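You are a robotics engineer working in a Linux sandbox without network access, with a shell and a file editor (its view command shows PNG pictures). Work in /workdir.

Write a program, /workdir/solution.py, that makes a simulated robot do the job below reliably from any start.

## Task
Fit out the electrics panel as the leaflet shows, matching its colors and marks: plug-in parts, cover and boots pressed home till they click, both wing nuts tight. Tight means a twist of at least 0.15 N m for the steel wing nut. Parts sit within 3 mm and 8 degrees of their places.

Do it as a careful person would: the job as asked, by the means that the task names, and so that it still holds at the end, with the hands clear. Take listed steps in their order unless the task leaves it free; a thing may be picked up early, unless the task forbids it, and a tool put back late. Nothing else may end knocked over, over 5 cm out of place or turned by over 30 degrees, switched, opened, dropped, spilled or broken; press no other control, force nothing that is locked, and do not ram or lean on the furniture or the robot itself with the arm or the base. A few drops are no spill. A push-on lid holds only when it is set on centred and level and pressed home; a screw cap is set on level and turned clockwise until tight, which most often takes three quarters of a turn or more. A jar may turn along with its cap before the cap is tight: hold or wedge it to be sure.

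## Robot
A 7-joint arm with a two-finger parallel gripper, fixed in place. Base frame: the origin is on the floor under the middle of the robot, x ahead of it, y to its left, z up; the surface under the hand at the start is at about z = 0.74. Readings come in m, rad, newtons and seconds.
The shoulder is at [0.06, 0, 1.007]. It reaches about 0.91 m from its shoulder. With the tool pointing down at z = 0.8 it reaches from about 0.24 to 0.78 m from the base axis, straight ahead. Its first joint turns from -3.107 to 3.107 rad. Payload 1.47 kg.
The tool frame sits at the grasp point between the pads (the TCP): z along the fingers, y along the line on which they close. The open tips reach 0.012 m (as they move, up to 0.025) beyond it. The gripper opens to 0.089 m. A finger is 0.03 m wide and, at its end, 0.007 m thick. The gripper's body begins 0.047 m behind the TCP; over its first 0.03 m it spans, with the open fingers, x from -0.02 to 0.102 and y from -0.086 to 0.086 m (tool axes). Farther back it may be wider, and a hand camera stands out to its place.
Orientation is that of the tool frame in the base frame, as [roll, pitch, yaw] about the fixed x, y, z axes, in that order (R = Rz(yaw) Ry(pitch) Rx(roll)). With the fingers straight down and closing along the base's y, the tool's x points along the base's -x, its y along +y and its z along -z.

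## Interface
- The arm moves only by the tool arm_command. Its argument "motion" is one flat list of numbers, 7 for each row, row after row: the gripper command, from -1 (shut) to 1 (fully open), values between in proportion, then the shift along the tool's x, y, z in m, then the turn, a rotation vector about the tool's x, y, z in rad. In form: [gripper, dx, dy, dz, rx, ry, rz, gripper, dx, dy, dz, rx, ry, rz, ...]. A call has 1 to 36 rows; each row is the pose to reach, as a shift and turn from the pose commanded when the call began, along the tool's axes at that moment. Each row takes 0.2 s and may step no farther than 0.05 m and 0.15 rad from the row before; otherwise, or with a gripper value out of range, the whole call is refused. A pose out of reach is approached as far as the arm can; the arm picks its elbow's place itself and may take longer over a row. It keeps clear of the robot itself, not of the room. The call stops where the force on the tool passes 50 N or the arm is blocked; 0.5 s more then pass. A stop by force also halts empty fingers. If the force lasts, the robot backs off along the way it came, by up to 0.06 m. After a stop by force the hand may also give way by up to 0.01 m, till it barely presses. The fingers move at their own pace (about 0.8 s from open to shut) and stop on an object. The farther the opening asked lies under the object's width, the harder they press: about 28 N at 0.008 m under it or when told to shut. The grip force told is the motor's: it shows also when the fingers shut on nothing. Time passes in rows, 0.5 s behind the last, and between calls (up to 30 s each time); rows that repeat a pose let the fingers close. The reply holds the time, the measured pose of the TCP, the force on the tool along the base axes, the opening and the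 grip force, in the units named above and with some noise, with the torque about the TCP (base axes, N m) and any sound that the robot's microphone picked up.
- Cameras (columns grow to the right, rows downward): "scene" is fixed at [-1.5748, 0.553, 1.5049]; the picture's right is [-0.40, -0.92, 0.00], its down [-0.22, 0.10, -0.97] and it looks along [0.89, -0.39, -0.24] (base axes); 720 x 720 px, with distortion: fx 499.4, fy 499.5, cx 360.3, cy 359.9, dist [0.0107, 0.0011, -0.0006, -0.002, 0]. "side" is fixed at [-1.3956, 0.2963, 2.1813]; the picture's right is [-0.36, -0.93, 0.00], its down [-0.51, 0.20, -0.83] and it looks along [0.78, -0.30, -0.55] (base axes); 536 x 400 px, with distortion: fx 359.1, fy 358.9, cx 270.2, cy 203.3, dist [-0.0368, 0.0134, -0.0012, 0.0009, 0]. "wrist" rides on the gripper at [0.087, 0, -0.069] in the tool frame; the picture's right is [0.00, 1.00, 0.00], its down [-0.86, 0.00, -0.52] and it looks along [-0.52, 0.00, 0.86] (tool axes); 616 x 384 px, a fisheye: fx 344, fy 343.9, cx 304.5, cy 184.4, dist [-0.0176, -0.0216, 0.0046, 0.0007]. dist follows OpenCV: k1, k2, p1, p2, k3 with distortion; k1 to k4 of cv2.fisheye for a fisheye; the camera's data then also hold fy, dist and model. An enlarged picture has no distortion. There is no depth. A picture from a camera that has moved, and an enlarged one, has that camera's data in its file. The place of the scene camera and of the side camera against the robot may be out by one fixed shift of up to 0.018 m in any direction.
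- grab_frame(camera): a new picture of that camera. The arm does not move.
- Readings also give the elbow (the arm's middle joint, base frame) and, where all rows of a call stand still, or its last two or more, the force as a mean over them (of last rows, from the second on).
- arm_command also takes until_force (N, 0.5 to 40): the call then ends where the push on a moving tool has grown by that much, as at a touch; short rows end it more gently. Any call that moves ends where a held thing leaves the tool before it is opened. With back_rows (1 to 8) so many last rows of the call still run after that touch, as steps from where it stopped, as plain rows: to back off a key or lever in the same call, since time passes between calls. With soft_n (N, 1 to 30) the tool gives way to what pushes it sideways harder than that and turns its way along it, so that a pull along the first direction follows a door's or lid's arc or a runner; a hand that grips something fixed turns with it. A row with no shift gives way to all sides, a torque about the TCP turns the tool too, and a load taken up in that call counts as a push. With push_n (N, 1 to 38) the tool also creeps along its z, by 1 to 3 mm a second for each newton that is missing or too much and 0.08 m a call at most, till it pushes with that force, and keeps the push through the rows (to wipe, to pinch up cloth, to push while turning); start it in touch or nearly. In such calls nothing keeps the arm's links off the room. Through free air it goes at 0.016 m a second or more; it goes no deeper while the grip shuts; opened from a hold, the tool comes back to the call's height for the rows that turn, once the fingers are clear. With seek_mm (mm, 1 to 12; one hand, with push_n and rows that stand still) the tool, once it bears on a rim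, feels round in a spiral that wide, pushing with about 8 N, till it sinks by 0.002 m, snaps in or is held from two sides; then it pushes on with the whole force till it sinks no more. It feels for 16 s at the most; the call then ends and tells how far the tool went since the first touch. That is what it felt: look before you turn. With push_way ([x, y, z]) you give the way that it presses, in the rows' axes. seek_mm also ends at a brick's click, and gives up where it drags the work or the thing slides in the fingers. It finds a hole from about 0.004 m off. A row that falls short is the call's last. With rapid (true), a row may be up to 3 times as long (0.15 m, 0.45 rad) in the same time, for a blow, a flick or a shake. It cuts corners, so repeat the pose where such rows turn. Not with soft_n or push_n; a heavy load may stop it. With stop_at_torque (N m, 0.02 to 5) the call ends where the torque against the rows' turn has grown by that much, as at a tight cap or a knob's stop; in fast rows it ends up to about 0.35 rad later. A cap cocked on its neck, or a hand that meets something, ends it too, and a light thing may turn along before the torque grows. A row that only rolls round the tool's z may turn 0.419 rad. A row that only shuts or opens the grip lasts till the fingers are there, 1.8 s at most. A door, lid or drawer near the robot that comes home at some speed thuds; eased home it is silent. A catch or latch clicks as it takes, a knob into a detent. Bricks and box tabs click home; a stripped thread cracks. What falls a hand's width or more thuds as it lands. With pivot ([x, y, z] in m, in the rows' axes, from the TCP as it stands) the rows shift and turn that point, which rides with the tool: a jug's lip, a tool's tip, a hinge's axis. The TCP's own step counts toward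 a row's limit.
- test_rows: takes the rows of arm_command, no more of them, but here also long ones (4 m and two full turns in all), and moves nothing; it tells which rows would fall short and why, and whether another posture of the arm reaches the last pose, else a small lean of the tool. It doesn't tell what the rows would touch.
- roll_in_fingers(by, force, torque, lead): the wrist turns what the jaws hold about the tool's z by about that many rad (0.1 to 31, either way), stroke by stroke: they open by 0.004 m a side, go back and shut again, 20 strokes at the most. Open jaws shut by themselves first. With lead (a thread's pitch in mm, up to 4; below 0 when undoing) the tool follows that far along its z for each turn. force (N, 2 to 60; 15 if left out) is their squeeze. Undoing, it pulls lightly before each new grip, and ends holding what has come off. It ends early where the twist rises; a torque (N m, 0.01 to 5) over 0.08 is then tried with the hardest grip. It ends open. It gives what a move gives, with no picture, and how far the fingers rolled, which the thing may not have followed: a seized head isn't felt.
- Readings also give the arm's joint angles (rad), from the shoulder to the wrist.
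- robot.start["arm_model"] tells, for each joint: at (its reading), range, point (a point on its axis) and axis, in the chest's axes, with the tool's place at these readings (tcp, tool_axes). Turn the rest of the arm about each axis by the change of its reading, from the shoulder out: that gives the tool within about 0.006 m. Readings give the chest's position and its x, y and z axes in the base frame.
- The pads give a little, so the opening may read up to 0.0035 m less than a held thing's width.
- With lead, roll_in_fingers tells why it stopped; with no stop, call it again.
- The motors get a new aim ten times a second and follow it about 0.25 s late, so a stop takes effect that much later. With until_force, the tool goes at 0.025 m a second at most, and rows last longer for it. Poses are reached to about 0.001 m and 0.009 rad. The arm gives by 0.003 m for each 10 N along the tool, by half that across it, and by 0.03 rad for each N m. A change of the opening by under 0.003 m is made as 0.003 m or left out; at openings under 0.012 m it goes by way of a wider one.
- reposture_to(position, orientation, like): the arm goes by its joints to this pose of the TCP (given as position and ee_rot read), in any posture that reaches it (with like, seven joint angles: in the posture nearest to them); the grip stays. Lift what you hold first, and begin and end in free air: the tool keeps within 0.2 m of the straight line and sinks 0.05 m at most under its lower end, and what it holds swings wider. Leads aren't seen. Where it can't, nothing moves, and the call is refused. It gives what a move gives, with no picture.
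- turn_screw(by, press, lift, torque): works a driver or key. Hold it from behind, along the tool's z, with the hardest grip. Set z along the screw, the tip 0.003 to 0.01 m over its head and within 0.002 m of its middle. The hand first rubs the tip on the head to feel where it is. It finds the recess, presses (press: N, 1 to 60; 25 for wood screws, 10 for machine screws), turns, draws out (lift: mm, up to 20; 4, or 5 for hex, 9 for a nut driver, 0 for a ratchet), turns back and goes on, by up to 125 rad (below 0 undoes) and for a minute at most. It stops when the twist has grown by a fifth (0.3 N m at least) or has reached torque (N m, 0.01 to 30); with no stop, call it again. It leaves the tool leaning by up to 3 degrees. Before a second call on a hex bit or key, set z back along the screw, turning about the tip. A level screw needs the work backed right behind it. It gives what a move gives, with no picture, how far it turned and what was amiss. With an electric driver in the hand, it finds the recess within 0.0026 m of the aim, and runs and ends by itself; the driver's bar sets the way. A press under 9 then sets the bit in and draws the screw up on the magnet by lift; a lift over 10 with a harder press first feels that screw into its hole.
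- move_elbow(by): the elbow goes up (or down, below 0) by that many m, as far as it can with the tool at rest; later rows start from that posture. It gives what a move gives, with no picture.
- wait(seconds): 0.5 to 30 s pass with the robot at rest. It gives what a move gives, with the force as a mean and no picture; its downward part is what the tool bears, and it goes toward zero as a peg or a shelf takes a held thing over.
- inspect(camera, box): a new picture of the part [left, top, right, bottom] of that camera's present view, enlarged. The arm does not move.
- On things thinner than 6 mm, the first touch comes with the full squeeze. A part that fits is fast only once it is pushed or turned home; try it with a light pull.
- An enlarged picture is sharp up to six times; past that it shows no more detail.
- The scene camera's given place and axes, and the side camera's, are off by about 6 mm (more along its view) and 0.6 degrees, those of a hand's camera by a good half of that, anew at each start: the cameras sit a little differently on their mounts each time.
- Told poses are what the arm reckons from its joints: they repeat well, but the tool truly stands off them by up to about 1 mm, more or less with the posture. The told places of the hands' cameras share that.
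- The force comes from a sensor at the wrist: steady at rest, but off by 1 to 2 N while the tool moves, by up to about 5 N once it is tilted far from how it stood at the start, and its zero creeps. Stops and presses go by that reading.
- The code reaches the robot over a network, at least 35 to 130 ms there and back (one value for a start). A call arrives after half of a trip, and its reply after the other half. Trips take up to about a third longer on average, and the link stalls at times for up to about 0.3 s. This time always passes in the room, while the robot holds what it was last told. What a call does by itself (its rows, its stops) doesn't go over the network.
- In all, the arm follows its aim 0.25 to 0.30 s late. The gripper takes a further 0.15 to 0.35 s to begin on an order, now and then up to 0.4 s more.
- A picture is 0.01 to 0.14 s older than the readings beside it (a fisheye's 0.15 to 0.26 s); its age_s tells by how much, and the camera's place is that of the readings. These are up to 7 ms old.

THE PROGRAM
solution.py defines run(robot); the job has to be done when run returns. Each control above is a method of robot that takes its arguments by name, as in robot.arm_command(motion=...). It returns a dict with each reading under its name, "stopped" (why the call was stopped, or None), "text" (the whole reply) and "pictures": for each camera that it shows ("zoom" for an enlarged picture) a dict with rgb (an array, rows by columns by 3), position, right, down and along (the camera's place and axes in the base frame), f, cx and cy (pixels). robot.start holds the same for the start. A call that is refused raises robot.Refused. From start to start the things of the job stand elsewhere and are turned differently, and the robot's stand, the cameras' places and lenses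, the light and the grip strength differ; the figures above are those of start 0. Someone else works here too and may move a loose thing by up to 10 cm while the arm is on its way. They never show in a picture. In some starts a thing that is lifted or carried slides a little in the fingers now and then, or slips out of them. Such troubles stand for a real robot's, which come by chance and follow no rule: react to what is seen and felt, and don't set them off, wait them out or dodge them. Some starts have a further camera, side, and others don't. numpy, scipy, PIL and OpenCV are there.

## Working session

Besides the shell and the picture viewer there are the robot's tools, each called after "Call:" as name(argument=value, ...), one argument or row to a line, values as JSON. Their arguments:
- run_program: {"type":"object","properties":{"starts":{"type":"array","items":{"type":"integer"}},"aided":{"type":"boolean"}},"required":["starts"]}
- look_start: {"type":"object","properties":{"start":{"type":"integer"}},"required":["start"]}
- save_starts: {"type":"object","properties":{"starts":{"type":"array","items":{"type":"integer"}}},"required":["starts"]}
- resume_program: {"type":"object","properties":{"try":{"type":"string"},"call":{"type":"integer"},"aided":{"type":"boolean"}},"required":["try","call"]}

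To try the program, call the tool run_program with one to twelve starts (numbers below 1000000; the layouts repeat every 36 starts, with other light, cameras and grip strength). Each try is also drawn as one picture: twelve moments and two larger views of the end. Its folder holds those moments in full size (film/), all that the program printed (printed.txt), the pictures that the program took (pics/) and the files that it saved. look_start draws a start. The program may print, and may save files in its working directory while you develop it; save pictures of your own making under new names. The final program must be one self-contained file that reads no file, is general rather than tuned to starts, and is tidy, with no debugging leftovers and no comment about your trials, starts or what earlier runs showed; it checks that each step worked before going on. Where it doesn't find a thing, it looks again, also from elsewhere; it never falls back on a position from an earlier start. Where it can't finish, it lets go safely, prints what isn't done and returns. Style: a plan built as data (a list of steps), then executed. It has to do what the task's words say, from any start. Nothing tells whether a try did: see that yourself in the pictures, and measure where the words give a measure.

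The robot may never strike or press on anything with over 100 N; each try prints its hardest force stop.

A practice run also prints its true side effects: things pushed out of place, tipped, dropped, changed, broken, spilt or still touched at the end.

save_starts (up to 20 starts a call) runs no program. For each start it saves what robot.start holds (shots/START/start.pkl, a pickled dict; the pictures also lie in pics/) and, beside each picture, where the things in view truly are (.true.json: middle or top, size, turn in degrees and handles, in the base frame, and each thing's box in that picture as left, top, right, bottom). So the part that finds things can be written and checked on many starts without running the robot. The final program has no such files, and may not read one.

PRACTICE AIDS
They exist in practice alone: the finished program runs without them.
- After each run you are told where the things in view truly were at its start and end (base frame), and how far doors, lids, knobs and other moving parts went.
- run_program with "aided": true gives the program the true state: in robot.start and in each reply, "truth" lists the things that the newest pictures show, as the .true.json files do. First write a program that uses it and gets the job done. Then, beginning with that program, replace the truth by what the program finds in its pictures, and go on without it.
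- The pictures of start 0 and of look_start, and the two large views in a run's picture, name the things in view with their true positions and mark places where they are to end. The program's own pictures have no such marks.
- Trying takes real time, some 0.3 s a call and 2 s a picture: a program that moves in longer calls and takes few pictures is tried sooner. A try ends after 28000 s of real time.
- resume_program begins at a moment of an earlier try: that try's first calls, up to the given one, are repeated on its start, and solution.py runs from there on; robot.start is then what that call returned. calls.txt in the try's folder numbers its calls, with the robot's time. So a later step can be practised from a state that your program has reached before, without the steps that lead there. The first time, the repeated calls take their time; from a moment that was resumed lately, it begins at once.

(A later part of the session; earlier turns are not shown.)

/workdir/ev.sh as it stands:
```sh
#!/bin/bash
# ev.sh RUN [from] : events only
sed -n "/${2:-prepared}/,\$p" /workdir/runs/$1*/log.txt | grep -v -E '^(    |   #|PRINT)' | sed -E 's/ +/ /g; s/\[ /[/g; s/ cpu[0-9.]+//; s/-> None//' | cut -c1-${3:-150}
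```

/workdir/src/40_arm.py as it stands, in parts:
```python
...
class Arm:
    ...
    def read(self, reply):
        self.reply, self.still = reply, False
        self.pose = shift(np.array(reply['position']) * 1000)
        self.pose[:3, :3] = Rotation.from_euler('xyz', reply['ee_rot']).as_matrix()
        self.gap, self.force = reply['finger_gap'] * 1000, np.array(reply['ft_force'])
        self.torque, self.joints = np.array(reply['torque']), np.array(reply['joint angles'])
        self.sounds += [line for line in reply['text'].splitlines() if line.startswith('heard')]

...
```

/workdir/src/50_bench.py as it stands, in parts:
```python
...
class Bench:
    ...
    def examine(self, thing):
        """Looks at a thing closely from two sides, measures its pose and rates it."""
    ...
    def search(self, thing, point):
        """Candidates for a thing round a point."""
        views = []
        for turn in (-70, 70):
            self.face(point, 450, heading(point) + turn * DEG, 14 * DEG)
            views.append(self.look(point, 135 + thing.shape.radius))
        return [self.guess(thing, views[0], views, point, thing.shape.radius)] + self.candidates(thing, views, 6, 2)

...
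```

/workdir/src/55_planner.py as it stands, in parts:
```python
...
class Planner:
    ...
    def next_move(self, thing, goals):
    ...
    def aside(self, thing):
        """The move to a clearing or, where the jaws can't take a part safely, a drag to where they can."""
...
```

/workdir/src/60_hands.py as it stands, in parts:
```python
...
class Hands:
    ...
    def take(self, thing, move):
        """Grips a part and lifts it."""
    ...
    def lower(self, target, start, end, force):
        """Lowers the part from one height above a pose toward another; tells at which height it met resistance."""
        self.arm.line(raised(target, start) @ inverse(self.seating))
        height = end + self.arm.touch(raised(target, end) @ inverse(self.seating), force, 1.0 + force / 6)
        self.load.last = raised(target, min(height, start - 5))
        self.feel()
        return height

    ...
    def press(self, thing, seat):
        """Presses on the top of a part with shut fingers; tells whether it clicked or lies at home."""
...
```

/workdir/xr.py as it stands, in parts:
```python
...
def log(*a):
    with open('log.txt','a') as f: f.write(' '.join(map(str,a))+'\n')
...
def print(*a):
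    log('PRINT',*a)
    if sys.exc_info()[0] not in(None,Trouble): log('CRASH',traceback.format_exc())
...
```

```bash
cd /workdir; sed -n '/after step 16 /,$p' runs/054_start213/log.txt | cut -c1-190 | sed -E 's/ +/ /g' | sed -n '1,85p'; grep -n -A12 -E '^# 105[0-9] ' runs/054_start213/text.txt | grep -E 'reach|short|joint|^[0-9]+:#' | cut -c1-200 | head -30
```

```text
=== snapshot 1042 after step 16 wing nut t 1442 real 1506 cpu 157 MB 328
 #1043 t1445 rep p[-98.7 315.9 141. ] F[-0.3 -0.5 -0.4] M[ 0.08 -0.06 -0.02] g10.1 
 #1046 t1449 rep p[-81.3 321.9 141.3] F[-0.3 -0.1 -0.1] M[ 0.01 -0.06 -0.01] g10.1 
examine(wing nut) -> 0.67 p[-87.4 338.2 7.6] r[ 90.2 -1.9 -44.6] TRUE[-0.3 -0.2 -1.4] tilt90 cpu0.6
next_move(wing nut) -> move 2.6 w34 -> L70u p[ -5.5 -34.4 51. ] r[ -0. 0. 179.9] cpu1.6
 #1049 t1453 arm2 p[-81.1 322.4 141. ] F[-0.5 -0.3 0. ] M[ 0.03 -0.09 -0.01] g42.9 
 #1050 t1456 rep p[-97.1 331. 64.8] F[-0.3 -0.3 -0.3] M[ 0.06 -0.04 -0.01] g42.9 
 #1053 t1458 arm1 p[-97.6 329.9 57. ] F[-0.5 -0.4 -0.4] M[ 0.08 -0.07 -0.02] g42.9 
 #1054 t1460 arm6 {'until_force': 6} p[-97.1 329.9 29.4] F[-0.6 -0.7 -0.3] M[ 0.11 -0.09 -0.03] g42.9 
 #1055 t1462 arm2 p[-97.3 329.9 29.5] F[-0.8 -0.8 0.2] M[ 0.12 -0.1 -0.03] g33.9 
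 #1056 t1463 arm3 p[-98.7 331. 65.1] F[-0.7 -0.2 -0.5] M[ 0.06 -0.09 -0.04] g33.9 
take(wing nut) -> None pick L20d cpu0.2
 #1057 t1464 arm6 p[-132.6 300. 111. ] F[-0.6 -0.4 -0.6] M[ 0.08 -0.09 -0.03] g33.9 
bring TROUBLE the arm fell short (None)
PRINT trying again: the arm fell short (None)
 #1058 t1465 arm3 p[-131.2 301.2 112.9] F[-0.4 -0.3 -0.6] M[ 0.07 -0.06 -0.02] g33.9 
 #1059 t1472 rep p[-144.1 416.6 54.9] F[-0.3 -0.4 -0.5] M[ 0.08 -0.04 -0.02] g33.9 
 #1060 t1475 arm18 {'until_force': 4} p[-144.2 417.6 29.5] F[-0.2 -0.5 0.3] M[ 0.04 -0.02 -0.01] g33.9 stopped in row 11: FORCE 
 #1061 t1476 arm2 p[-144.2 416.7 29.7] F[-0.1 -0.3 -0.1] M[ 0.06 -0.02 0. ] g42.9 
 #1062 t1478 arm3 p[-145.7 417.3 64.9] F[-0.3 -0.6 0.1] M[ 0.08 -0.05 -0.01] g42.9 
recover() -> None cpu0.1
 #1063 t1484 rep p[-146.7 404.1 140.7] F[-0.6 -0.5 0. ] M[ 0.06 -0.09 -0.02] g42.9 
 #1066 t1490 rep p[-149.9 431. 141.5] F[-0.3 -0.3 -0.1] M[ 0.03 -0.05 0.01] g42.9 
examine(wing nut) -> 0.60 p[-133.7 424. 7.8] r[ 90.2 14.2 -44.6] TRUE[-0.9 -0.1 -1.4] tilt90 cpu0.6
next_move(wing nut) -> move 2.0 w33 -> L1 p[ -5.5 -26. 57.5] r[90. 15. -0.1] cpu35.4
 #1069 t1522 arm2 p[-150. 431.1 141.4] F[-0.2 -0.5 -0.4] M[ 0.06 -0.04 0.02] g42.9 
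 #1070 t1525 rep p[-144.5 415.6 60.9] F[ 0.1 -0.5 0. ] M[0.04 0.01 0. ] g42.9 
 #1073 t1527 arm1 p[-144. 416.7 52.2] F[-0.5 -0.7 -0.4] M[ 0.08 -0.08 0. ] g42.9 
 #1074 t1528 arm6 {'until_force': 6} p[-142.5 416.1 25.1] F[-0.3 -0.3 -0.5] M[ 0.04 -0.04 0. ] g42.9 
 #1075 t1530 arm2 p[-141. 417.9 31. ] F[-0.1 -0.1 6.4] M[ 0.01 -0.2 0.01] g21.5 
 #1076 t1531 arm3 p[-144. 416.3 55.7] F[-0.4 -0.2 -0.6] M[ 0.01 -0.07 -0.01] g22.6 stopped in row 3: the held thing left the tool 
take TROUBLE the wing nut is not in the fingers
PRINT trying again: the wing nut is not in the fingers
 #1077 t1532 arm3 p[-144.7 417. 90.8] F[-0.1 -0.4 -0.3] M[ 0.05 -0.03 -0.01] g22.6 
recover() -> None cpu0.0
 #1078 t1536 rep p[-144.4 404.5 141.5] F[-0.2 -0.2 -0.5] M[ 0.04 -0.03 -0.01] g22.6 
 #1081 t1540 rep p[-127. 410.3 141.4] F[-0.3 -0.2 -0.3] M[ 0.01 -0.06 -0.02] g22.6 
examine(wing nut) -> 0.56 p[-143.1 421.6 7.8] r[ 90.2 -15.8 -35. ] TRUE[-0.4 0.1 -1.4] tilt90 cpu6.4
next_move(wing nut) -> move 1.5 w33 -> L1 p[-5.6 19.4 57.5] r[ 90. -15. 0.] cpu23.7
 #1084 t1572 arm2 p[-127.1 410.3 141.6] F[-0.3 -0.1 -0.2] M[-0.01 -0.04 -0.01] g42.1 
 #1085 t1574 rep p[-150.4 410.6 60.8] F[-0.5 -0.2 -0.4] M[ 0.02 -0.08 0. ] g42.1 
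 #1088 t1576 arm1 p[-151.2 411.1 52.8] F[-0.2 -0.3 0. ] M[ 0.03 -0.04 0.01] g42.1 
 #1089 t1578 arm6 {'until_force': 6} p[-149.6 411.9 24.9] F[-0.4 -0.3 -0.1] M[ 0.03 -0.06 0. ] g42.1 
 #1090 t1580 arm2 p[-149. 413.6 30. ] F[ 0.1 -0.6 7.8] M[-0.08 0.21 0.01] g24.2 
 #1091 t1581 arm3 p[-150. 411. 45.4] F[-0.2 -0.1 -0.3] M[ 0.01 -0.04 0. ] g23.8 stopped in row 2: the held thing left the tool 
take TROUBLE the wing nut is not in the fingers
PRINT trying again: the wing nut is not in the fingers
 #1092 t1582 arm3 p[-150.1 410.6 81.2] F[-0.6 -0.4 -0.3] M[ 0.04 -0.1 -0.01] g23.8 
recover() -> None cpu0.0
 #1093 t1586 rep p[-150.8 400.3 141.6] F[-0.5 -0.4 -0.4] M[ 0.07 -0.07 -0.02] g23.8 
 #1096 t1589 rep p[-135. 408.8 141.7] F[-0.3 0. 0.3] M[-0.02 -0.06 -0.01] g23.8 
examine(wing nut) -> 0.73 p[-143.7 408.3 7.8] r[ 90.2 12.5 -55.5] TRUE[-0.4 -0.1 -1.3] tilt90 cpu1.5
next_move(wing nut) -> move 2.4 w33 -> L8 R-7 p[ -5.7 -70.8 57.5] r[90. -0. -0.1] cpu19.9
 #1099 t1613 arm2 p[-134.9 408.3 141.7] F[-0.3 -0.1 -0.2] M[ 0. -0.04 -0.01] g42.5 
 #1100 t1618 rep p[-152.3 397.4 61.2] F[-0.5 -0.3 -0.2] M[ 0.03 -0.09 -0.02] g42.5 
 #1103 t1620 arm1 p[-152.9 397.4 53.6] F[-0.3 -0.1 -0.2] M[ 0. -0.05 -0.01] g42.5 
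 #1104 t1622 arm6 {'until_force': 6} p[-154.6 400. 26.7] F[-0.5 -0.2 -0.3] M[ 0.02 -0.08 -0.01] g42.5 
 #1105 t1623 arm2 p[-153.1 401.7 32.5] F[-1.1 -0.3 8.9] M[ 0.03 -0.02 0. ] g24.2 stopped in row 2: the force on the tool passed its limit at 50 N (the readings are from after the st
 #1106 t1625 arm3 p[-152.8 397.4 61.9] F[-0.3 -0.3 -0.3] M[ 0.03 -0.06 -0.01] g23.0 
take TROUBLE the wing nut is not in the fingers
PRINT trying again: the wing nut is not in the fingers
 #1107 t1626 arm3 p[-152. 395.1 96.7] F[-0.5 -0.1 -0.3] M[ 0.01 -0.09 -0.01] g23.0 
recover() -> None cpu0.0
 #1108 t1627 rep p[-164.6 394. 141.6] F[-0.5 -0.6 -0.6] M[ 0.1 -0.07 -0.01] g23.0 
 #1111 t1631 rep p[-157. 416.5 141.3] F[-0.3 -0.2 -0.2] M[ 0.02 -0.05 0.01] g23.0 
examine(wing nut) -> 0.61 p[-142.6 406.7 7.8] r[ 90.2 15.4 -53.4] TRUE[-1.6 0.3 -1.4] tilt90 cpu0.6
next_move(wing nut) -> move 2.7 w33 -> L1 p[-5.6 19.4 57.5] r[90. 15. 0.] cpu24.7
 #1114 t1659 arm2 p[-157. 416.5 141.4] F[-0.3 -0.3 -0.2] M[ 0.04 -0.05 0.01] g42.5 
 #1115 t1661 rep p[-153.2 399.5 60.9] F[-0.2 -0.4 -0.4] M[ 0.04 -0.04 0. ] g42.5 
 #1118 t1663 arm1 p[-153.2 400.2 53.1] F[-0.6 0.1 0.1] M[-0.02 -0.09 0. ] g42.5 
 #1119 t1664 arm6 {'until_force': 6} p[-152.8 400.1 25.1] F[-0.3 -0.1 -0.2] M[ 0.01 -0.07 0. ] g42.5 
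 #1120 t1667 arm2 p[-152.1 402.4 29.9] F[-2.5 -0.2 5.1] M[ 0.04 -0.16 0. ] g23.8 
 #1121 t1668 arm3 p[-153.5 400.5 34.4] F[-0.5 -0.3 -0.2] M[ 0.03 -0.09 -0.01] g22.6 stopped in row 1: the held thing left the tool 
take TROUBLE the wing nut is not in the fingers
PRINT trying again: the wing nut is not in the fingers
 #1122 t1669 arm3 p[-153.8 400.6 69.8] F[-0.4 -0.4 0. ] M[ 0.05 -0.07 0. ] g22.6 
recover() -> None cpu0.0
 #1123 t1673 rep p[-161.6 393.1 141.6] F[-0.5 -0.1 -0.4] M[ 0.01 -0.08 -0.02] g22.6 
 #1126 t1677 rep p[-156.3 416. 141.8] F[-0.6 -0.6 -0.3] M[ 0.07 -0.1 0.03] g22.6 
examine(wing nut) -> 0.61 p[-141.1 403.8 7.8] r[ 90.2 15.5 -49. ] TRUE[-1.3 0.3 -1.4] tilt90 cpu0.7
next_move(wing nut) -> move 2.1 w33 -> L1 p[ -5.5 -26. 57.5] r[90. 15. -0.1] cpu22.3
 #1129 t1703 arm2 p[-156.3 416. 141.6] F[-0.4 -0.7 -0.3] M[ 0.09 -0.06 0.03] g42.9 
 #1130 t1706 rep p[-151.1 395.4 60.7] F[-0.4 -0.4 -0.2] M[ 0.04 -0.06 0. ] g42.9 
 #1133 t1708 arm1 p[-151.9 395.2 52.6] F[-0.8 -0.2 -0.2] M[ 0.01 -0.13 0.01] g42.9 
 #1134 t1709 arm6 {'until_force': 6} p[-151.7 395.3 25.8] F[-0.5 -0.4 -0.4] M[ 0.05 -0.08 0. ] g42.9 
8126:# 1050 t: 1456.0
8133-joint angles: [1.922, 0.279, -0.354, 2.388, 0.372, 0.15, 2.794]
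8138:# 1053 t: 1458.0
8145-joint angles: [1.911, 0.298, -0.337, 2.389, 0.393, 0.127, 2.793]
8147-joints allow a turn about the tool's z of: [0.524, -6.283]
8151:# 1054 t: 1460.0
8158-joint angles: [1.808, 0.377, -0.216, 2.375, 0.473, 0.054, 2.721]
8160-joints allow a turn about the tool's z of: [0.524, -6.283]
8164:# 1055 t: 1461.5
8172-joint angles: [1.81, 0.375, -0.216, 2.375, 0.473, 0.054, 2.721]
8174-joints allow a turn about the tool's z of: [0.524, -6.283]
8178:# 1056 t: 1462.7
8185-joint angles: [1.946, 0.279, -0.375, 2.391, 0.368, 0.148, 2.813]
8187-joints allow a turn about the tool's z of: [0.524, -6.283]
8191:# 1057 t: 1464.5
8198-joint angles: [2.979, 0.028, -1.452, 2.557, 0.021, 0.232, 3.081]
8200-out of reach, approached as far as the arm can: row 3 (row 3: joint 7 at its end (1 is at the shoulder); short by 0.016 m and 0.0 rad)
8201-joints allow a turn about the tool's z of: [0.349, -6.283]
8205:# 1058 t: 1465.2
8212-joint angles: [3.007, 0.028, -1.482, 2.55, 0.021, 0.237, 3.079]
8214-out of reach, approached as far as the arm can: row 1 (row 1: joint 1, 7 at its end (1 is at the shoulder); short by 0.01 m and 0.0 rad)
8215-joints allow a turn about the tool's z of: [0.349, -6.283]
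8219:# 1059 t: 1472.4
8226-joint angles: [1.548, 0.365, 0.115, 2.251, -0.506, 0.209, -2.587]
```

```bash
cd /workdir; cat > t75.py <<'E'
import re,glob,numpy as np
for d in sorted(glob.glob('runs/04[4-9]*')+glob.glob('runs/05*')):
    try: L=open(d+'/log.txt').read().split('\n')
    except Exception: continue
    ex=''
    for i,l in enumerate(L):
        if l.startswith('examine(wing nut)'): ex=l
        if l.startswith('next_move(wing nut)') or l.startswith('aside(wing nut)'):
            if ' w33' not in l and ' w34' not in l: continue
            nums=re.findall(r'-?\d+\.?\d*',ex.split('->')[1])[:7]
            if abs(float(nums[5]))<6 or float(nums[3])>14: continue
            for k in range(i+1,min(i+14,len(L))):
                if 'until_force' in L[k]:
                    z=[re.findall(r'-?\d+\.?\d*',x.split(' p[')[1])[:6] for x in L[k:k+2]]
                    g=re.search(r' g([\d.]+)',L[k+1])[1]
                    print(d[5:],l.split('move')[2][:9],'nut',nums[1:6],'z',z[0][2],z[1][2],'Fz',z[0][5],z[1][5],'g',g,[x for x in L[k:k+6] if x.startswith('take')][0][:28].replace('take(wing nut) -> None','ok') if any(x.startswith('take') for x in L[k:k+6]) else ''); break
E
python3 t75.py | tr -d "'" | tail -50
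```

```text
051_start148  2.3 w33  nut [-11.3, 219.1, 6.9, 90.1, 13.3] z 25.2 25.6 Fz 0. 1.2 g 34.1 ok pick 
054_start213  2.0 w33  nut [-133.7, 424., 7.8, 90.2, 14.2] z 25.1 31. Fz -0.5 6.4 g 21.5 take TROUBLE the wing nut is
054_start213  1.5 w33  nut [-143.1, 421.6, 7.8, 90.2, -15.8] z 24.9 30. Fz -0.1 7.8 g 24.2 take TROUBLE the wing nut is
054_start213  2.4 w33  nut [-143.7, 408.3, 7.8, 90.2, 12.5] z 26.7 32.5 Fz -0.3 8.9 g 24.2 take TROUBLE the wing nut is
054_start213  2.7 w33  nut [-142.6, 406.7, 7.8, 90.2, 15.4] z 25.1 29.9 Fz -0.2 5.1 g 23.8 take TROUBLE the wing nut is
054_start213  2.1 w33  nut [-141.1, 403.8, 7.8, 90.2, 15.5] z 25.8 30.4 Fz -0.4 8.6 g 22.2 take TROUBLE the wing nut is
```

```bash
cd /workdir; cat mk.py | head -20; echo '## 211'; sed -n '/after step 11 /,/after step 12 /p' runs/054_start211/log.txt | grep -v -E ' rep |PRINT' | sed -E 's/ +/ /g; s/ M\[[^]]*\]//; s/ cpu[0-9.]+//' | cut -c1-150 | head -70
```

```text
# mk.py "script body" [state.pkl]
import glob,sys,base64,textwrap
s=''.join(open(f).read() for f in sorted(glob.glob('/workdir/src/[0-9]*.py')))
st=base64.b64encode(open(sys.argv[2],'rb').read()).decode() if len(sys.argv)>2 else ''
body=open(sys.argv[1]).read() if sys.argv[1].endswith('.py') else sys.argv[1]
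s+='\n\nSTATE=%r\n'%st+open('/workdir/xr.py').read()+'def script(j):\n    a,b,h=j.arm,j.bench,j.hands\n'+textwrap.indent(body,'    ')+'\n'
open('/workdir/solution.py','w').write(s); compile(s,'solution.py','exec')
## 211
=== snapshot 917 after step 11 white fuse t 1269 real 1391 cpu 164 MB 328
examine(cover) -> 0.75 p[ 159.3 -331.5 -0.7] r[ 0.1 -0.1 38.3]
next_move(cover) -> move 0.3 w34 -> L0 p[-62. -59.5 18. ] r[0. 0. 0.]
 #924 t1279 arm2 p[ 176.9 -282.4 204. ] F[0.4 0.6 0.1] g42.8 
 #928 t1283 arm1 p[ 159.3 -332.4 55.6] F[-0.1 1.1 -0.2] g42.8 
 #929 t1285 arm6 {'until_force': 6} p[ 159.3 -332. 28.6] F[0.5 1. 0. ] g42.8 
 #930 t1286 arm2 p[ 159.3 -332. 28.6] F[0.6 1. 0.1] g34.1 
 #931 t1288 arm3 p[ 159.5 -332.2 63.3] F[ 0.6 0.8 -0.4] g34.1 
take(cover) -> None pick L0
 #932 t1289 arm3 p[ 159.4 -332. 128.8] F[ 0.6 0.8 -0.4] g34.1 
 #934 t1293 arm2 p[-62.3 -61.1 76.2] F[ 0.4 0.9 -0.3] g34.1 
bring() -> p[-62.3 -60.1 17. ] r[-0. -0. 0.1] in-hand change p[ 0. -0.6 0. ] r[-0.1 0. -0.2]
 #938 t1296 arm1 p[-62.1 -60.9 70.4] F[ 0.4 0.8 -0.3] g34.1 
 #939 t1298 arm10 {'until_force': 8} p[-61.1 -62.4 54.9] F[0.4 0.6 0.2] g34.1 stopped in row 9: FORCE 
lower() -> 8.66
 #940 t1299 arm1 p[-61.8 -61.8 74.6] F[ 0.4 0.9 -0.4] g34.1 
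 #941 t1300 arm1 p[-61.7 -59.9 70.7] F[ 0.4 0.9 -0.3] g34.1 
 #942 t1302 arm10 {'until_force': 8} p[-61.6 -60.4 54.6] F[0.6 0.8 0. ] g34.1 stopped in row 10: FORCE 
lower() -> 8.36
 #943 t1304 arm2 p[-61.6 -60.2 54.6] F[ 0.3 0.8 -0.3] g41.2 
 #944 t1305 arm3 p[-62.4 -60.2 89.7] F[ 0.5 1. -0.5] g41.2 
 #945 t1306 arm2 p[-62.5 -60.3 89.7] F[ 0.4 0.9 -0.5] g0.0 
 #947 t1310 arm1 p[-62.7 -60.5 79.4] F[ 0.6 0.8 -0.2] g0.0 
 #948 t1312 arm8 {'until_force': 4} p[-61.7 -59.8 69.4] F[0.2 0.8 1.1] g0.0 stopped in row 7: FORCE 
 #950 t1314 arm2 p[-61.2 -59.9 69.2] F[-0.3 0.9 3.7] g0.0 
 #951 t1315 arm2 p[-60.7 -60.2 68.9] F[-1.2 1.7 8. ] g0.0 
 #952 t1316 arm2 p[-60.5 -60.2 68.7] F[-4.5 0.5 15.2] g0.0 
 #953 t1317 arm2 p[-60.6 -60.2 68.6] F[-5.3 1.3 19.5] g0.0 
 #954 t1318 arm2 p[-60.6 -60.2 68.6] F[-5.3 2.3 23.2] g0.0 
 #955 t1319 arm2 p[-60.6 -60.2 68.5] F[-6.6 3.2 29.6] g0.0 
 #956 t1320 arm2 p[-60.6 -60.2 68.5] F[-8.4 3.7 34.4] g0.0 
 #957 t1321 arm2 p[-60.6 -60.2 68.4] F[-8.5 2.3 37.8] g0.0 
 #958 t1322 arm2 p[-60.7 -60.2 68.4] F[-8.6 3. 41.6] g0.0 
 #959 t1323 arm2 p[-60.7 -60.1 68.4] F[-8.5 1.6 45.1] g0.0 
 #961 t1325 arm2 p[-61.2 -60.1 69.3] F[0.6 0.5 1.8] g0.0 
 #962 t1326 arm2 p[-62.7 -60.2 98.9] F[0.7 1.1 0. ] g0.0 
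press(cover) -> False
 #963 t1327 arm3 p[-62.5 -60.2 134.4] F[ 0.4 0.8 -0.3] g0.0 
recover() -> None
examine(cover) -> 0.28 p[-62.8 -60.9 18.1] r[ 0.1 0. -0.1]
next_move(cover) -> move 0.7 w34 -> L10d p[-62. -59.5 18. ] r[0. 0. 0.]
 #970 t1339 arm2 p[-59.6 -8.5 223.4] F[ 0.2 0.4 -0.2] g42.4 
 #972 t1344 arm1 p[-63.1 -63.5 79.5] F[ 0.5 1.2 -0.4] g42.4 
 #975 t1346 arm1 p[-61.7 -60.5 71.8] F[ 0.4 1. -0.3] g42.4 
 #976 t1348 arm6 {'until_force': 6} p[-61.4 -60.8 44.6] F[ 0.7 1.2 -0.5] g42.4 
 #977 t1349 arm2 p[-61.4 -60.8 44.6] F[ 0.6 1.1 -0.4] g34.1 
 #978 t1350 arm3 p[-61.7 -61.3 80.1] F[ 0.5 1.3 -0.5] g34.1 
take(cover) -> None pick L10d
 #979 t1351 arm1 p[-61.9 -62.5 72.9] F[ 0.6 1.3 -0.8] g34.1 
bring() -> p[-61.9 -60.2 17. ] r[-0. 0. -0.1] in-hand change p[ 0. -0.1 0. ] r[-0. 0. -0.]
 #983 t1354 arm1 p[-62. -62.4 68. ] F[ 0.7 1.2 -1.1] g34.1 
 #984 t1357 arm10 {'until_force': 8} p[-61.5 -63.1 44.5] F[0.2 1.1 0.5] g34.1 
lower() -> 0.98
 #985 t1358 arm2 p[-61.6 -63.1 44.5] F[ 0.5 1.1 -0.5] g41.2 
 #986 t1359 arm3 p[-62.1 -62.6 79.8] F[ 0.5 1. -0.6] g41.2 
 #987 t1361 arm2 p[-62. -62.6 79.7] F[ 0.6 1.2 -0.6] g0.0 
 #989 t1364 arm1 p[-61.8 -60.3 79.2] F[ 0.5 1. -0.3] g0.0 
 #990 t1366 arm8 {'until_force': 4} p[-61.6 -60.5 69.3] F[0.3 0.8 0.2] g0.0 stopped in row 7: FORCE 
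 #992 t1368 arm2 p[-61.7 -60.5 69.1] F[0.8 1.4 3.1] g0.0 
 #993 t1369 arm2 p[-61.7 -60.5 68.8] F[-2.4 2.3 10.7] g0.0 
 #994 t1370 arm2 p[-61.7 -60.5 68.8] F[-4.7 2.8 15.7] g0.0 
 #995 t1371 arm2 p[-61.6 -60.4 68.7] F[-5.1 1.6 19.2] g0.0 
 #996 t1372 arm2 p[-61.6 -60.4 68.6] F[-7. 2.2 24.2] g0.0 
 #997 t1373 arm2 p[-61.6 -60.4 68.6] F[-8.3 3.4 30.4] g0.0 
 #998 t1374 arm2 p[-61.6 -60.4 68.6] F[-8.4 4.2 34.3] g0.0 
 #999 t1375 arm2 p[-61.6 -60.3 68.5] F[-9.3 3.3 40.1] g0.0 
 #1000 t1376 arm2 p[-61.7 -60.3 68.5] F[-8.3 3.5 41.5] g0.0 
 #1001 t1377 arm2 p[-61.7 -60.3 68.5] F[-7.2 2. 42.5] g0.0 
 #1002 t1378 arm2 p[-61.7 -60.3 68.5] F[-6.2 2.4 43.7] g0.0 
 #1004 t1380 arm2 p[-62.2 -60.5 69.3] F[-0.2 0.8 2.3] g0.0 
```

```bash
cd /workdir; echo '## 215'; ./ev.sh 054_start215 'after step 11 ' 150 | sed -n '1,/after step 12 /p' | head -60
```

```text
## 215
=== snapshot 1063 after step 11 white fuse t 1606 real 1688 cpu 253 MB 322
examine(cover) -> 0.73 p[77.7 -408. -0.9] r[-0.1 -0.1 85.6]
next_move(cover) -> move 0.3 w34 -> L0 p[-62. -59.5 18. ] r[0. 0. 0.]
take(cover)  pick L0
bring() -> p[-61.6 -59.2 17. ] r[0. 0. 0.1] in-hand change p[0. -0.3 0. ] r[-0.1 -0. -0.3]
lower() -> 8.37
press(cover) -> False
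recover() 
examine(cover) -> 0.18 p[-61.9 -59.4 15.9] r[0.1 -0.1 -0.1]
search(cover) -> [11]
examine(cover) -> 0.18 p[-142.9 -253.8 14.2] r[0.1 -0.1 0.3]
examine(cover) -> 0.20 p[-143.8 -325.5 14.1] r[0.1 -0.1 0.4]
overlook() -> [10]
examine(cover) -> 0.19 p[-61.6 -59. 16.4] r[0.1 -0.1 -0.4]
examine(cover) -> 0.24 p[-143.7 -276.8 14.2] r[0.1 -0.1 0.4]
examine(cover) -> 0.21 p[-142.4 -328.3 14.1] r[0.1 -0.1 0.4]
recover() 
examine(cover) -> 0.21 p[-61.9 -58.9 16.5] r[0.1 -0.1 -0.4]
next_move(cover) -> move 1.4 w34 -> L10u p[-62. -59.5 18. ] r[0. 0. 0.]
take(cover)  pick L10u
bring() -> p[-61.9 -58.9 17. ] r[0. 0. 0.] in-hand change p[0.2 -0.2 0.2] r[-0. -0. -0.1]
lower() -> 1.02
press(cover) -> True
=== snapshot 1212 after step 12 cover t 1884 real 1985 cpu 342 MB 343
```

```bash
cd /workdir; sed -n '/#1004 /,/after step 12 /p' runs/054_start211/log.txt | grep -v -E ' rep |PRINT' | sed -E 's/ +/ /g; s/ M\[[^]]*\]//; s/ cpu[0-9.]+//' | cut -c1-130 | head -50; cat > t76.py <<'E'
import re,glob
for d in sorted(glob.glob('runs/05[0124]*')):
    L=open(d+'/log.txt').read().split('\n'); out=[]
    on=False
    for i,l in enumerate(L):
        if 'after step 11 ' in l: on=True
        if 'after step 12 ' in l: on=False
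        if on and l.startswith('lower()'): out.append(l.split()[2])
        if on and l.startswith('press('):
            k=i-1; s=[]
            while 'until_force' not in L[k]: k-=1
            z=lambda x:re.findall(r'-?\d+\.?\d*',x.split(' p[')[1])[:6]
            sn=[x for x in L[k:i] if 'heard' in x]
            out.append('P(z%s %s)'%(z(L[k])[2],'snap@%s prevF %s'%(z(sn[0])[2],z(L[L.index(sn[0])-1])[5]) if sn else 'NO'))
        elif on and 'heard' in l and 'until_force' in l: out.append('snap-in-lower')
    print(d[5:],*out)
E
python3 t76.py
```

```text
 #1004 t1380 arm2 p[-62.2 -60.5 69.3] F[-0.2 0.8 2.3] g0.0 
 #1005 t1382 arm2 p[-62. -60.5 99.4] F[ 0.5 0.8 -0.2] g0.0 
press(cover) -> False
 #1006 t1383 arm3 p[-62.3 -60.2 134.7] F[ 0.3 0.8 -0.3] g0.0 
recover() -> None
examine(cover) -> 0.23 p[-62.2 -60.7 17.2] r[0.1 0. 0.1]
next_move(cover) -> move 0.8 w34 -> L0 p[-62. -59.5 18. ] r[0. 0. 0.]
 #1013 t1395 arm2 p[-59.1 -7.9 223.1] F[ 0.2 0.3 -0.2] g43.2 
 #1017 t1398 arm1 p[-63.6 -66. 73.1] F[ 0.7 0.7 -0.3] g43.2 
 #1018 t1400 arm6 {'until_force': 6} p[-62.8 -65. 46.3] F[ 0.1 0.8 -0.3] g43.2 
 #1019 t1402 arm2 p[-61.9 -64.8 46.7] F[ 3. 0.9 -0.1] g34.1 
 #1020 t1403 arm3 p[-63.1 -64.6 81.6] F[ 0.2 0.8 -0.7] g34.1 
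take(cover) -> None pick L0
 #1021 t1405 arm1 p[-62. -61.1 76.5] F[ 0.3 0.8 -0.4] g34.1 
bring() -> p[-62.4 -59.8 17. ] r[-0. -0. 0.1] in-hand change p[-0.1 -0.1 -0.1] r[-0. -0. 0.]
 #1025 t1408 arm1 p[-62.2 -60.8 69.9] F[ 0.5 0.7 -0.5] g34.1 
 #1026 t1411 arm10 {'until_force': 8} p[-61.9 -61.2 47.2] F[ 0.3 0.7 -0.6] g34.1 
lower() -> 0.82
 #1027 t1412 arm2 p[-61.9 -61.2 47.2] F[ 0.4 0.6 -0.3] g41.2 
 #1028 t1414 arm3 p[-62.6 -60.9 82.6] F[ 0.6 0.7 -0.4] g41.2 
 #1029 t1415 arm2 p[-62.6 -60.9 82.4] F[ 0.5 0.8 -0.4] g0.0 
 #1031 t1419 arm1 p[-62.5 -60. 80.1] F[ 0.3 0.9 -0.4] g0.0 
 #1032 t1421 arm8 {'until_force': 4} p[-61.6 -59.9 66.4] F[0.5 0.9 0.2] g0.0 stopped in row 8: FORCE 
 #1034 t1423 arm2 p[-61.1 -60.1 66.2] F[0.3 1.4 3.5] g0.0 
 #1035 t1424 arm2 p[-61.2 -60. 65.9] F[-2.5 2.2 10.4] g0.0 
 #1036 t1425 arm2 p[-61.1 -59.9 65.7] F[-4.6 0.9 15.2] g0.0 
 #1037 t1426 arm2 p[-61.5 -59.8 64.7] F[-5.2 3.6 17.8] g0.0 heard: snap
 #1039 t1428 arm1 p[-61.5 -59.8 65. ] F[1.5 1.4 2.3] g0.0 
 #1040 t1429 arm2 p[-62.4 -59.6 98.6] F[ 0.5 0.9 -0.5] g0.0 
press(cover) -> True
=== snapshot 1040 after step 12 cover t 1429 real 1542 cpu 178 MB 328
050_start113 8.25 8.45 9.05 8.85 8.25 8.85 1.85 P(z66.7 snap@65.2 prevF 12.8)
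050_start119 8.63 7.83 8.63 8.73 1.93 P(z66.9 snap@65. prevF 20.2)
050_start121 8.89 8.39 8.19 8.69 8.69 7.79 8.09 7.89 7.99 2.21 P(z66.5 snap@64.9 prevF 17.3)
050_start125 -0.18 8.95 7.45 7.35 8.75 2.15 P(z66.4 snap@64.7 prevF 16.5)
050_start129
050_start132 7.81 2.11 P(z66.2 snap@64.9 prevF 21.1)
050_start134 2.32 P(z66.7 snap@65.1 prevF 24.)
050_start136 2.23 P(z65.9 snap@64.5 prevF 12.7)
050_start138 8.63 8.83 8.23 8.43 8.63 8.33 8.73 7.63 8.53 2.05 P(z66.8 snap@65.3 prevF 20.9)
051_start145 8.85 8.25 8.25 8.55 8.35 7.75 8.15 8.65 7.95 7.71 9.51 7.11 9.41 8.41 8.61 7.91 8.31 8.51 2.02 P(z66.6 snap@64.6 prevF 23.2)
051_start146 8.51 7.71 8.71 8.51 8.01 7.01 8.61 8.31 7.41 2.10 P(z65.8 snap@64.2 prevF 18.9)
051_start147
051_start148 2.38 P(z65.8 snap@64.3 prevF 13.4)
051_start150 1.74 P(z66.3 snap@64.9 prevF 9.8)
051_start151 8.53 2.63 P(z66.6 snap@65. prevF 17.)
051_start155 2.30 P(z67.3 snap@65.8 prevF 14.5)
051_start165
051_start172 2.07 P(z66.5 snap@65.1 prevF 19.3)
052_start152
052_start153
052_start154
052_start158 1.87 P(z66.5 snap@65. prevF 19.4)
052_start159 1.81 P(z66.4 snap@65. prevF 10.4)
052_start160 8.05 P(z70.4 snap@64.9 prevF 10.9)
052_start162 9.24 2.81 P(z66.6 snap@64.8 prevF 17.)
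052_start163 2.15 P(z66.2 snap@64.7 prevF 21.2)
052_start164 2.36 P(z67.2 snap@65.7 prevF 16.2)
054_start188 1.64 P(z65.9 snap@64.4 prevF 19.9)
054_start202 1.90 P(z66.5 snap@65. prevF 19.7)
054_start207 2.43 P(z66.1 snap@64.5 prevF 13.9)
054_start211 8.66 8.36 P(z69.4 NO) 0.98 P(z69.3 NO) 0.82 P(z66.4 snap@64.7 prevF 15.2)
054_start212 2.18 P(z67.1 snap@65.4 prevF 21.1)
054_start213 2.24 P(z65.6 snap@64.5 prevF 10.5)
054_start214 7.94 P(z70.8 snap@65.3 prevF 10.3)
054_start215 8.37 P(z69.6 NO) 1.02 P(z66.1 snap@64.5 prevF 14.9)
054_start219 2.13 P(z66.5 snap@64.9 prevF 23.8)
```

```bash
cd /workdir; grep -l seek_mm runs/*/calls.txt 2>/dev/null | head; echo '## 212'; ./ev.sh 054_start212 'after step 10 ' 150 | sed -n '1,/after step 11 /p' | head -70
```

```text
## 212
=== snapshot 764 after step 10 blue fuse t 1044 real 1152 cpu 132 MB 332
examine(rack) -> 0.68 p[-151.2 -286.6 -1.2] r[0.1 -0.2 1.3]
examine(white fuse) -> 0.69 p[149.5 -80.7 2.8] r[90.2 -0.2 -11.1] TRUE[0.1 0.8 1.6] tilt90
next_move(white fuse) -> move 1.3 w19 -> L0 p[74.5 -89.3 48.5] r[90. -0. 45.]
take(white fuse)  pick L0
bring() -> p[74. -88.9 48.5] r[90. -0. 45.] in-hand change p[0. 0. 0.] r[0. 0. 0.] TRUE[0.4 0.5 1.3] tilt90
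lower() -> 0.44
examine(white fuse) -> 0.72 p[74.3 -90.1 48.7] r[90. -0.2 45.4] TRUE[0.2 0.2 1.5] tilt90
next_move(white fuse) -> move 2.8 w19 -> L70u p[-149.6 -361.6 13.6] r[0.1 -0.2 1.3]
take(white fuse)  pick L20d
bring TROUBLE the rack is not where it was
recover() 
examine(rack) -> 0.67 p[-151.2 -286.4 -1.2] r[0.1 -0.2 1.3]
examine(white fuse) -> 0.74 p[-141.7 -399.2 1. ] r[89.9 -0.2 50.1] TRUE[0.1 0.3 1.6] tilt90
next_move(white fuse) -> move 1.3 w19 -> L0 p[-67.2 -109.3 28.5] r[90. 0. -45.]
take(white fuse)  pick L0
bring() -> p[-67.5 -110.3 28.5] r[90. -0. -45.] in-hand change p[0.4 -0. 0.5] r[0. -0. -0.] TRUE[0.4 1.7 1.1] tilt90
lower() -> -0.52
examine(white fuse) -> 0.68 p[-66.6 -109.5 28.6] r[90.2 -0. -43.9] TRUE[-0.5 0.8 1.1] tilt90
next_move(white fuse) -> move 3.0 w19 -> L70u p[-152.3 -241.4 13.9] r[-0.1 0.2 -178.7]
take(white fuse)  pick L20d
 REFUSED reposture_to it found no way there; nothing moved [0.15 0.16 0.01 2.34 0.57 0.67 1.26] [-0.33 1.26 0.06 0.82 0.49 2.17 -2.63]
bring() -> p[-152.7 -240.7 13.9] r[-0.1 0.2 -178.7] in-hand change p[0. 0. 0.] r[0. 0. 0.] TRUE[0.5 0.4 -1.4] tilt0
lower() -> 1.62
examine(white fuse) -> 0.39 p[-153.1 -241.7 13.9] r[-0.1 0.2 -179.1] TRUE[0.7 0.5 0.3] tilt0
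next_move(white fuse) -> move 0.5 w5 -> L0 p[-62. -107. 26.] r[0. 0. 0.]
take(white fuse)  pick L0
bring() -> p[-62.6 -107.2 26. ] r[-0. 0. 0.] in-hand change p[0. 0. 0.] r[0. 0. 0.] TRUE[0.4 0.9 0.5] tilt1
lower() -> 6.91
press(white fuse) -> False
recover() 
examine(rack) -> 0.68 p[-152.1 -287.8 -1.2] r[0.1 -0.2 1.4]
examine(white fuse) -> 0.45 p[-61.4 -106.3 27.9] r[-0.8 21. 0.4] TRUE[0.5 1.2 1.1] tilt21
next_move(white fuse) -> move 2.0 w5 -> L0 p[-62. -107. 26.] r[0. 0. 180.]
take(white fuse)  pick L21d
bring() -> p[-62.8 -107.2 26. ] r[-0. 0. 180.] in-hand change p[0. 0. 0.] r[0. 0. 0.] TRUE[-0.3 -0.3 1.7] tilt1
lower() -> 5.62
press(white fuse) -> False
recover() 
examine(rack) -> 0.66 p[-151.5 -287.9 -1.2] r[0.1 -0.2 1.4]
examine(white fuse) -> 0.13 p[-63.2 -106.3 26.1] r[-0.1 0.2 178.6] TRUE[-60.6 -28.7 -25.3] tilt90
search(white fuse) -> [13]
examine(white fuse) -> 0.69 p[-124.5 -81.7 1.9] r[90.2 -0. -46.4] TRUE[0.1 0.4 1.6] tilt90
next_move(white fuse) -> move 1.9 w19 -> L0 p[74.5 -29.7 48.5] r[90. -0. 135.]
take(white fuse)  pick L0
bring() -> p[74.9 -29.2 48.5] r[90. 0. 135.] in-hand change p[-0.6 -0.1 -0.7] r[0. 0. 0.] TRUE[-0.1 -0.8 1.3] tilt90
lower() -> 0.56
examine(white fuse) -> 0.69 p[73.7 -30. 48.8] r[89.8 0. 135.2] TRUE[0.1 0.5 1.5] tilt90
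next_move(white fuse) -> move 3.7 w19 -> L70u p[-150.5 -332.9 13.6] r[0.1 -0.2 1.4]
take(white fuse)  pick L20d
 REFUSED reposture_to it found no way there; nothing moved [0.69 0.64 0.03 1.42 -0.29 1.33 -0.76] [-0.1 0.23 0.28 2.42 -2. 1.01 2.63]
bring() -> p[-150.2 -333.1 13.6] r[0.1 -0.2 1.4] in-hand change p[0.4 0. 0.5] r[-0. -0. 0.] TRUE[-0.2 0.3 1.1] tilt0
lower() -> -0.21
examine(white fuse) -> 0.42 p[-150.4 -333. 13.6] r[0.1 -0.2 1.3] TRUE[0. 1. 0.3] tilt0
next_move(white fuse) -> move 0.6 w5 -> L0 p[-62. -107. 26.] r[0. 0. 180.]
take(white fuse)  pick L0
bring() -> p[-62.4 -107.3 26. ] r[0. 0. -180.] in-hand change p[0. 0. 0.] r[0. 0. 0.] TRUE[1.3 1.3 -0.2] tilt0
lower() -> 7.81
=== snapshot 1099 after step 11 white fuse t 1519 real 1685 cpu 241 MB 336
```

```bash
cd /workdir; f() { sed -E 's/ +/ /g; s/ M\[[^]]*\]//; s/ cpu[0-9.]+//; s/ t[0-9]+ / /; s/\{.until_force.: /U/' | cut -c1-110; }; grep -B3 -A22 'lower() -> 6.91' runs/054_start212/log.txt | f | head -28; echo; grep -B1 -A12 'lower() -> 5.62' runs/054_start212/log.txt | f; echo; grep -B1 -A7 'lower() -> 7.81' runs/054_start212/log.txt | f | head -9; echo '## 215'; ./ev.sh 054_start215 'after step 5 ' 130 | sed -n '1,/after step 10 /p' | grep -E '^(lower|press|===|.*TROUBLE|bring)' | awk '/^lower/{printf "%s ",$3; next}{print}' | cut -c1-170
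```

```text
bring() -> p[ -62.6 -107.2 26. ] r[-0. 0. 0.] in-hand change p[0. 0. 0.] r[0. 0. 0.] TRUE[0.4 0.9 0.5] tilt1
 #893 arm1 p[ -63. -106.9 61.7] F[-1. -0.1 0.3] g5.1 
 #894 arm5 U8} p[ -61.8 -108.1 58.9] F[0. 0.1 1. ] g5.1 stopped in row 5: FORCE 
lower() -> 6.91
 #896 arm2 p[ -61.9 -107.8 58.9] F[-0.5 -1. 4.2] g5.1 
 #897 arm2 p[ -61.3 -108. 58.9] F[-2.6 -1.3 9.6] g5.1 
 #898 arm2 p[ -61.2 -108.1 58.9] F[-4.4 -1.9 13.7] g5.1 
 #899 arm2 p[ -61.3 -108.1 58.9] F[-5.9 -1.8 19.2] g5.1 
 #900 arm2 p[ -61.3 -108.1 58.9] F[-5.1 -1.9 21.8] g5.1 
 #901 arm2 p[ -61.3 -108.1 58.8] F[-6.6 -2.4 25.7] g5.1 
 #902 arm2 p[ -61.2 -108.2 58.6] F[-8. -2.3 31. ] g5.1 
 #903 arm2 p[ -61.3 -108.1 58.5] F[-7.8 -2.7 34.2] g5.1 
 #904 arm2 p[ -61.3 -108.1 58.4] F[-8.5 -2.4 37.5] g5.1 
 #905 arm2 p[ -61.4 -107.9 58.1] F[-8. -2.6 39.9] g5.1 
 #906 arm2 p[ -61.4 -108. 56.9] F[-6.4 -2.6 40.5] g5.1 
 #907 arm2 p[ -61. -107.9 56.5] F[-5.5 -1.6 40.6] g5.1 
 #908 arm2 p[ -61.2 -107.8 54.9] F[-4.3 -0.5 40.6] g5.1 
 #910 arm2 p[ -62.3 -106.1 55.1] F[-2.1 1.6 3.3] g5.1 
 #911 arm2 p[ -62.5 -107.7 54.8] F[ 0.4 -0.6 1.1] g11.5 
 #912 arm3 p[ -62.8 -107.5 90. ] F[-0.5 0. -0.3] g12.0 
 #913 arm2 p[ -62.7 -107.6 89.9] F[-0.5 0. -0.2] g0.0 
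 #914 rep p[ -62.8 -106.9 85.6] F[-0.2 0.1 0.5] g0.0 
 #915 arm1 p[ -63.5 -107.1 77.8] F[-0.1 -0.3 0.2] g0.0 
 #916 arm8 U4} p[ -61.9 -107.2 68.7] F[-0.7 -0.2 1.1] g0.0 stopped in row 6: FORCE 
 #918 arm2 p[ -61.7 -107.7 68.6] F[-1.3 -0.9 4. ] g0.0 
 #919 arm2 p[ -61.6 -108. 68.2] F[-3.8 -2.4 10.1] g0.0 

 #962 arm5 U8} p[ -57.9 -107.7 59.2] F[-0.4 -0.1 0.7] g5.1 stopped in row 5: FORCE 
lower() -> 5.62
 #964 arm2 p[ -57.7 -107.8 59.2] F[-1.5 -0.6 4.4] g5.1 
 #965 arm2 p[ -57.7 -107.8 59.2] F[-2.8 -1.6 9.7] g5.1 
 #966 arm2 p[ -57.6 -107.9 59.2] F[-4.5 -2.2 13.7] g5.1 
 #967 arm2 p[ -57.4 -108. 59.2] F[-6.1 -2.2 19.1] g5.1 
 #968 arm2 p[ -57.4 -108. 59.2] F[-4.7 -2. 21.4] g5.1 
 #969 arm2 p[ -57.4 -107.9 59.1] F[-6.3 -2.5 25.5] g5.1 
 #970 arm2 p[ -57.4 -107.9 59.1] F[-8.4 -2.7 30.6] g5.1 
 #971 arm2 p[ -57.4 -107.9 59.1] F[-8.9 -3.4 35.1] g5.1 
 #972 arm2 p[ -57.4 -107.9 59.1] F[-8.6 -2.6 37.5] g5.1 
 #973 arm2 p[ -57.4 -107.9 58.4] F[-8. -3.1 40.6] g5.1 
 #974 arm2 p[ -57.3 -107.9 57.9] F[-7.1 -1.9 40.5] g5.1 
 #975 arm2 p[ -57.4 -107.9 56.7] F[-5.4 -1.5 40.5] g5.1 

 #1086 arm5 U8} p[ -62. -106.3 60.1] F[-1.7 2.2 1. ] g5.1 stopped in row 3: FORCE 
lower() -> 7.81
 #1088 arm2 p[ -61.7 -106.5 59.5] F[-3.3 1.5 3.7] g5.1 
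 #1089 arm2 p[ -61.7 -106.1 58.5] F[-3.8 2. 6.5] g5.1 
 #1090 arm2 p[ -61.7 -106.2 58.4] F[-5.8 1.1 10.6] g5.1 
 #1091 arm2 p[ -61.8 -106.2 58.4] F[-7.3 1.3 16. ] g5.1 
 #1092 arm2 p[ -62. -106.2 58.2] F[-7.7 -0.2 19.3] g5.1 
 #1093 arm2 p[ -62.2 -106.2 57.8] F[-8. 0.3 22.2] g5.1 
 #1094 arm2 p[ -62.2 -106.2 57.7] F[-8.8 -1.3 26.6] g5.1 
## 215
=== snapshot 298 after step 5 flasher t 442 real 532 cpu 64 MB 322
bring() -> p[-67. -110.1 28.5] r[90. -0. -45.] in-hand change p[0.4 0.2 0.4] r[-0. -0. -0.] TRUE[0.9 0.1 -0.4] tilt90
-0.78 bring() -> p[-149.4 -301.6 14.1] r[0.1 -0.1 0. ] in-hand change p[-0.1 -0. -0.1] r[0. 0. -0.] TRUE[0.3 -5.2 -4.1] tilt5
8.55 8.65 8.75 8.85 8.75 bring() -> p[75.4 -88.6 48.6] r[90. -0. 45.] in-hand change p[0.1 0.2 0.2] r[-0. 0. -0.] TRUE[-0.3 1. -1.2] tilt90
0.11 bring() -> p[-148.6 -274.9 14.2] r[-0.1 0.1 -179.6] in-hand change p[0.1 -0. 0.1] r[0. -0. -0.] TRUE[0.1 1. -0.3] tilt0
-0.52 bring() -> p[-61.3 -11.6 26. ] r[-0. 0. -180.] in-hand change p[0. 0. 0.] r[0. 0. 0.] TRUE[0.1 0.1 -1.3] tilt1
6.74 === snapshot 500 after step 6 green fuse t 810 real 955 cpu 185 MB 322
bring() -> p[-66.9 -110.1 28.5] r[90. -0. -45.] in-hand change p[0.7 0.2 0.7] r[0. -0. -0.] TRUE[0.3 0.4 -0.2] tilt90
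-1.06 bring() -> p[-149. -275.1 14.2] r[-0.1 0.1 -179.6] in-hand change p[-0.1 0. -0.1] r[-0. -0. 0.] TRUE[-0.3 0.8 -2.1] tilt0
0.59 bring() -> p[-61.5 -30.6 26. ] r[0. 0. 0.] in-hand change p[0. 0. 0.] r[0. 0. 0.] TRUE[-1.8 -0.4 -1.3] tilt0
6.56 === snapshot 584 after step 7 red fuse t 930 real 1067 cpu 192 MB 322
bring() -> p[-67.2 -109.9 28.5] r[90. 0. -45.1] in-hand change p[0.2 0. 0.2] r[-0. 0. -0.] TRUE[0.8 0.7 -0.1] tilt90
-0.50 bring() -> p[-149.1 -303.8 14.1] r[0.1 -0.1 0.5] in-hand change p[0. 0. 0.] r[0. 0. 0.] TRUE[0.8 -0.9 -2.4] tilt0
1.14 bring() -> p[-61.4 -49.8 26. ] r[-0. -0. -180.] in-hand change p[0. 0. 0.] r[0. 0. 0.] TRUE[-1.5 -0.5 -1.3] tilt1
6.92 press(yellow fuse) -> False
bring() -> p[-61.4 -49.5 26. ] r[0. -0. 0.] in-hand change p[0. 0. 0.] r[0. 0. 0.] TRUE[0.2 -0.2 -0.3] tilt0
4.87 === snapshot 727 after step 8 yellow fuse t 1128 real 1248 cpu 207 MB 322
bring() -> p[-66.5 -108.8 28.5] r[90. 0. -44.9] in-hand change p[-0.6 -0.2 -0.5] r[0. -0. -0.] TRUE[-0.1 -0.1 -1.4] tilt90
0.35 bring() -> p[-150.2 -246.3 14.2] r[-0.1 0.1 -179.6] in-hand change p[-0.3 0. -0.4] r[-0. 0. 0.] TRUE[0.5 1.4 -2.3] tilt0
0.21 bring() -> p[-61.6 -68.6 26. ] r[0. -0. -180.] in-hand change p[0. 0. 0.] r[0. 0. 0.] TRUE[-0.6 0.4 -1.5] tilt0
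6.13 === snapshot 814 after step 9 beige fuse t 1251 real 1358 cpu 219 MB 322
bring() -> p[-67.1 -110. 28.5] r[90. 0. -45.] in-hand change p[0.6 0.2 0.6] r[0. -0. -0.] TRUE[0.9 -0.1 0.1] tilt90
-0.93 bring() -> p[-149.9 -276.4 14.2] r[-0.1 0.1 -179.6] in-hand change p[0. 0. 0.] r[0. 0. 0.] TRUE[0.5 3.5 -1.9] tilt3
6.77 7.17 6.77 6.97 6.97 bring() -> p[74.7 -28.7 48.6] r[90. -0. 135.] in-hand change p[0.7 -0. 0.6] r[0. 0. -0.] TRUE[0.7 0.7 0. ] tilt90
-0.25 bring() -> p[-150.5 -216.1 14.3] r[-0.1 0.1 -179.6] in-hand change p[0. 0. 0.] r[0. 0. 0.] TRUE[0.4 0.7 -0.9] tilt0
-0.73 bring() -> p[-61.4 -87.9 26. ] r[0. -0. -179.9] in-hand change p[0. 0. 0.] r[0. 0. 0.] TRUE[-0.6 -0. -1.7] tilt0
6.11 === snapshot 976 after step 10 blue fuse t 1484 real 1575 cpu 240 MB 322
```

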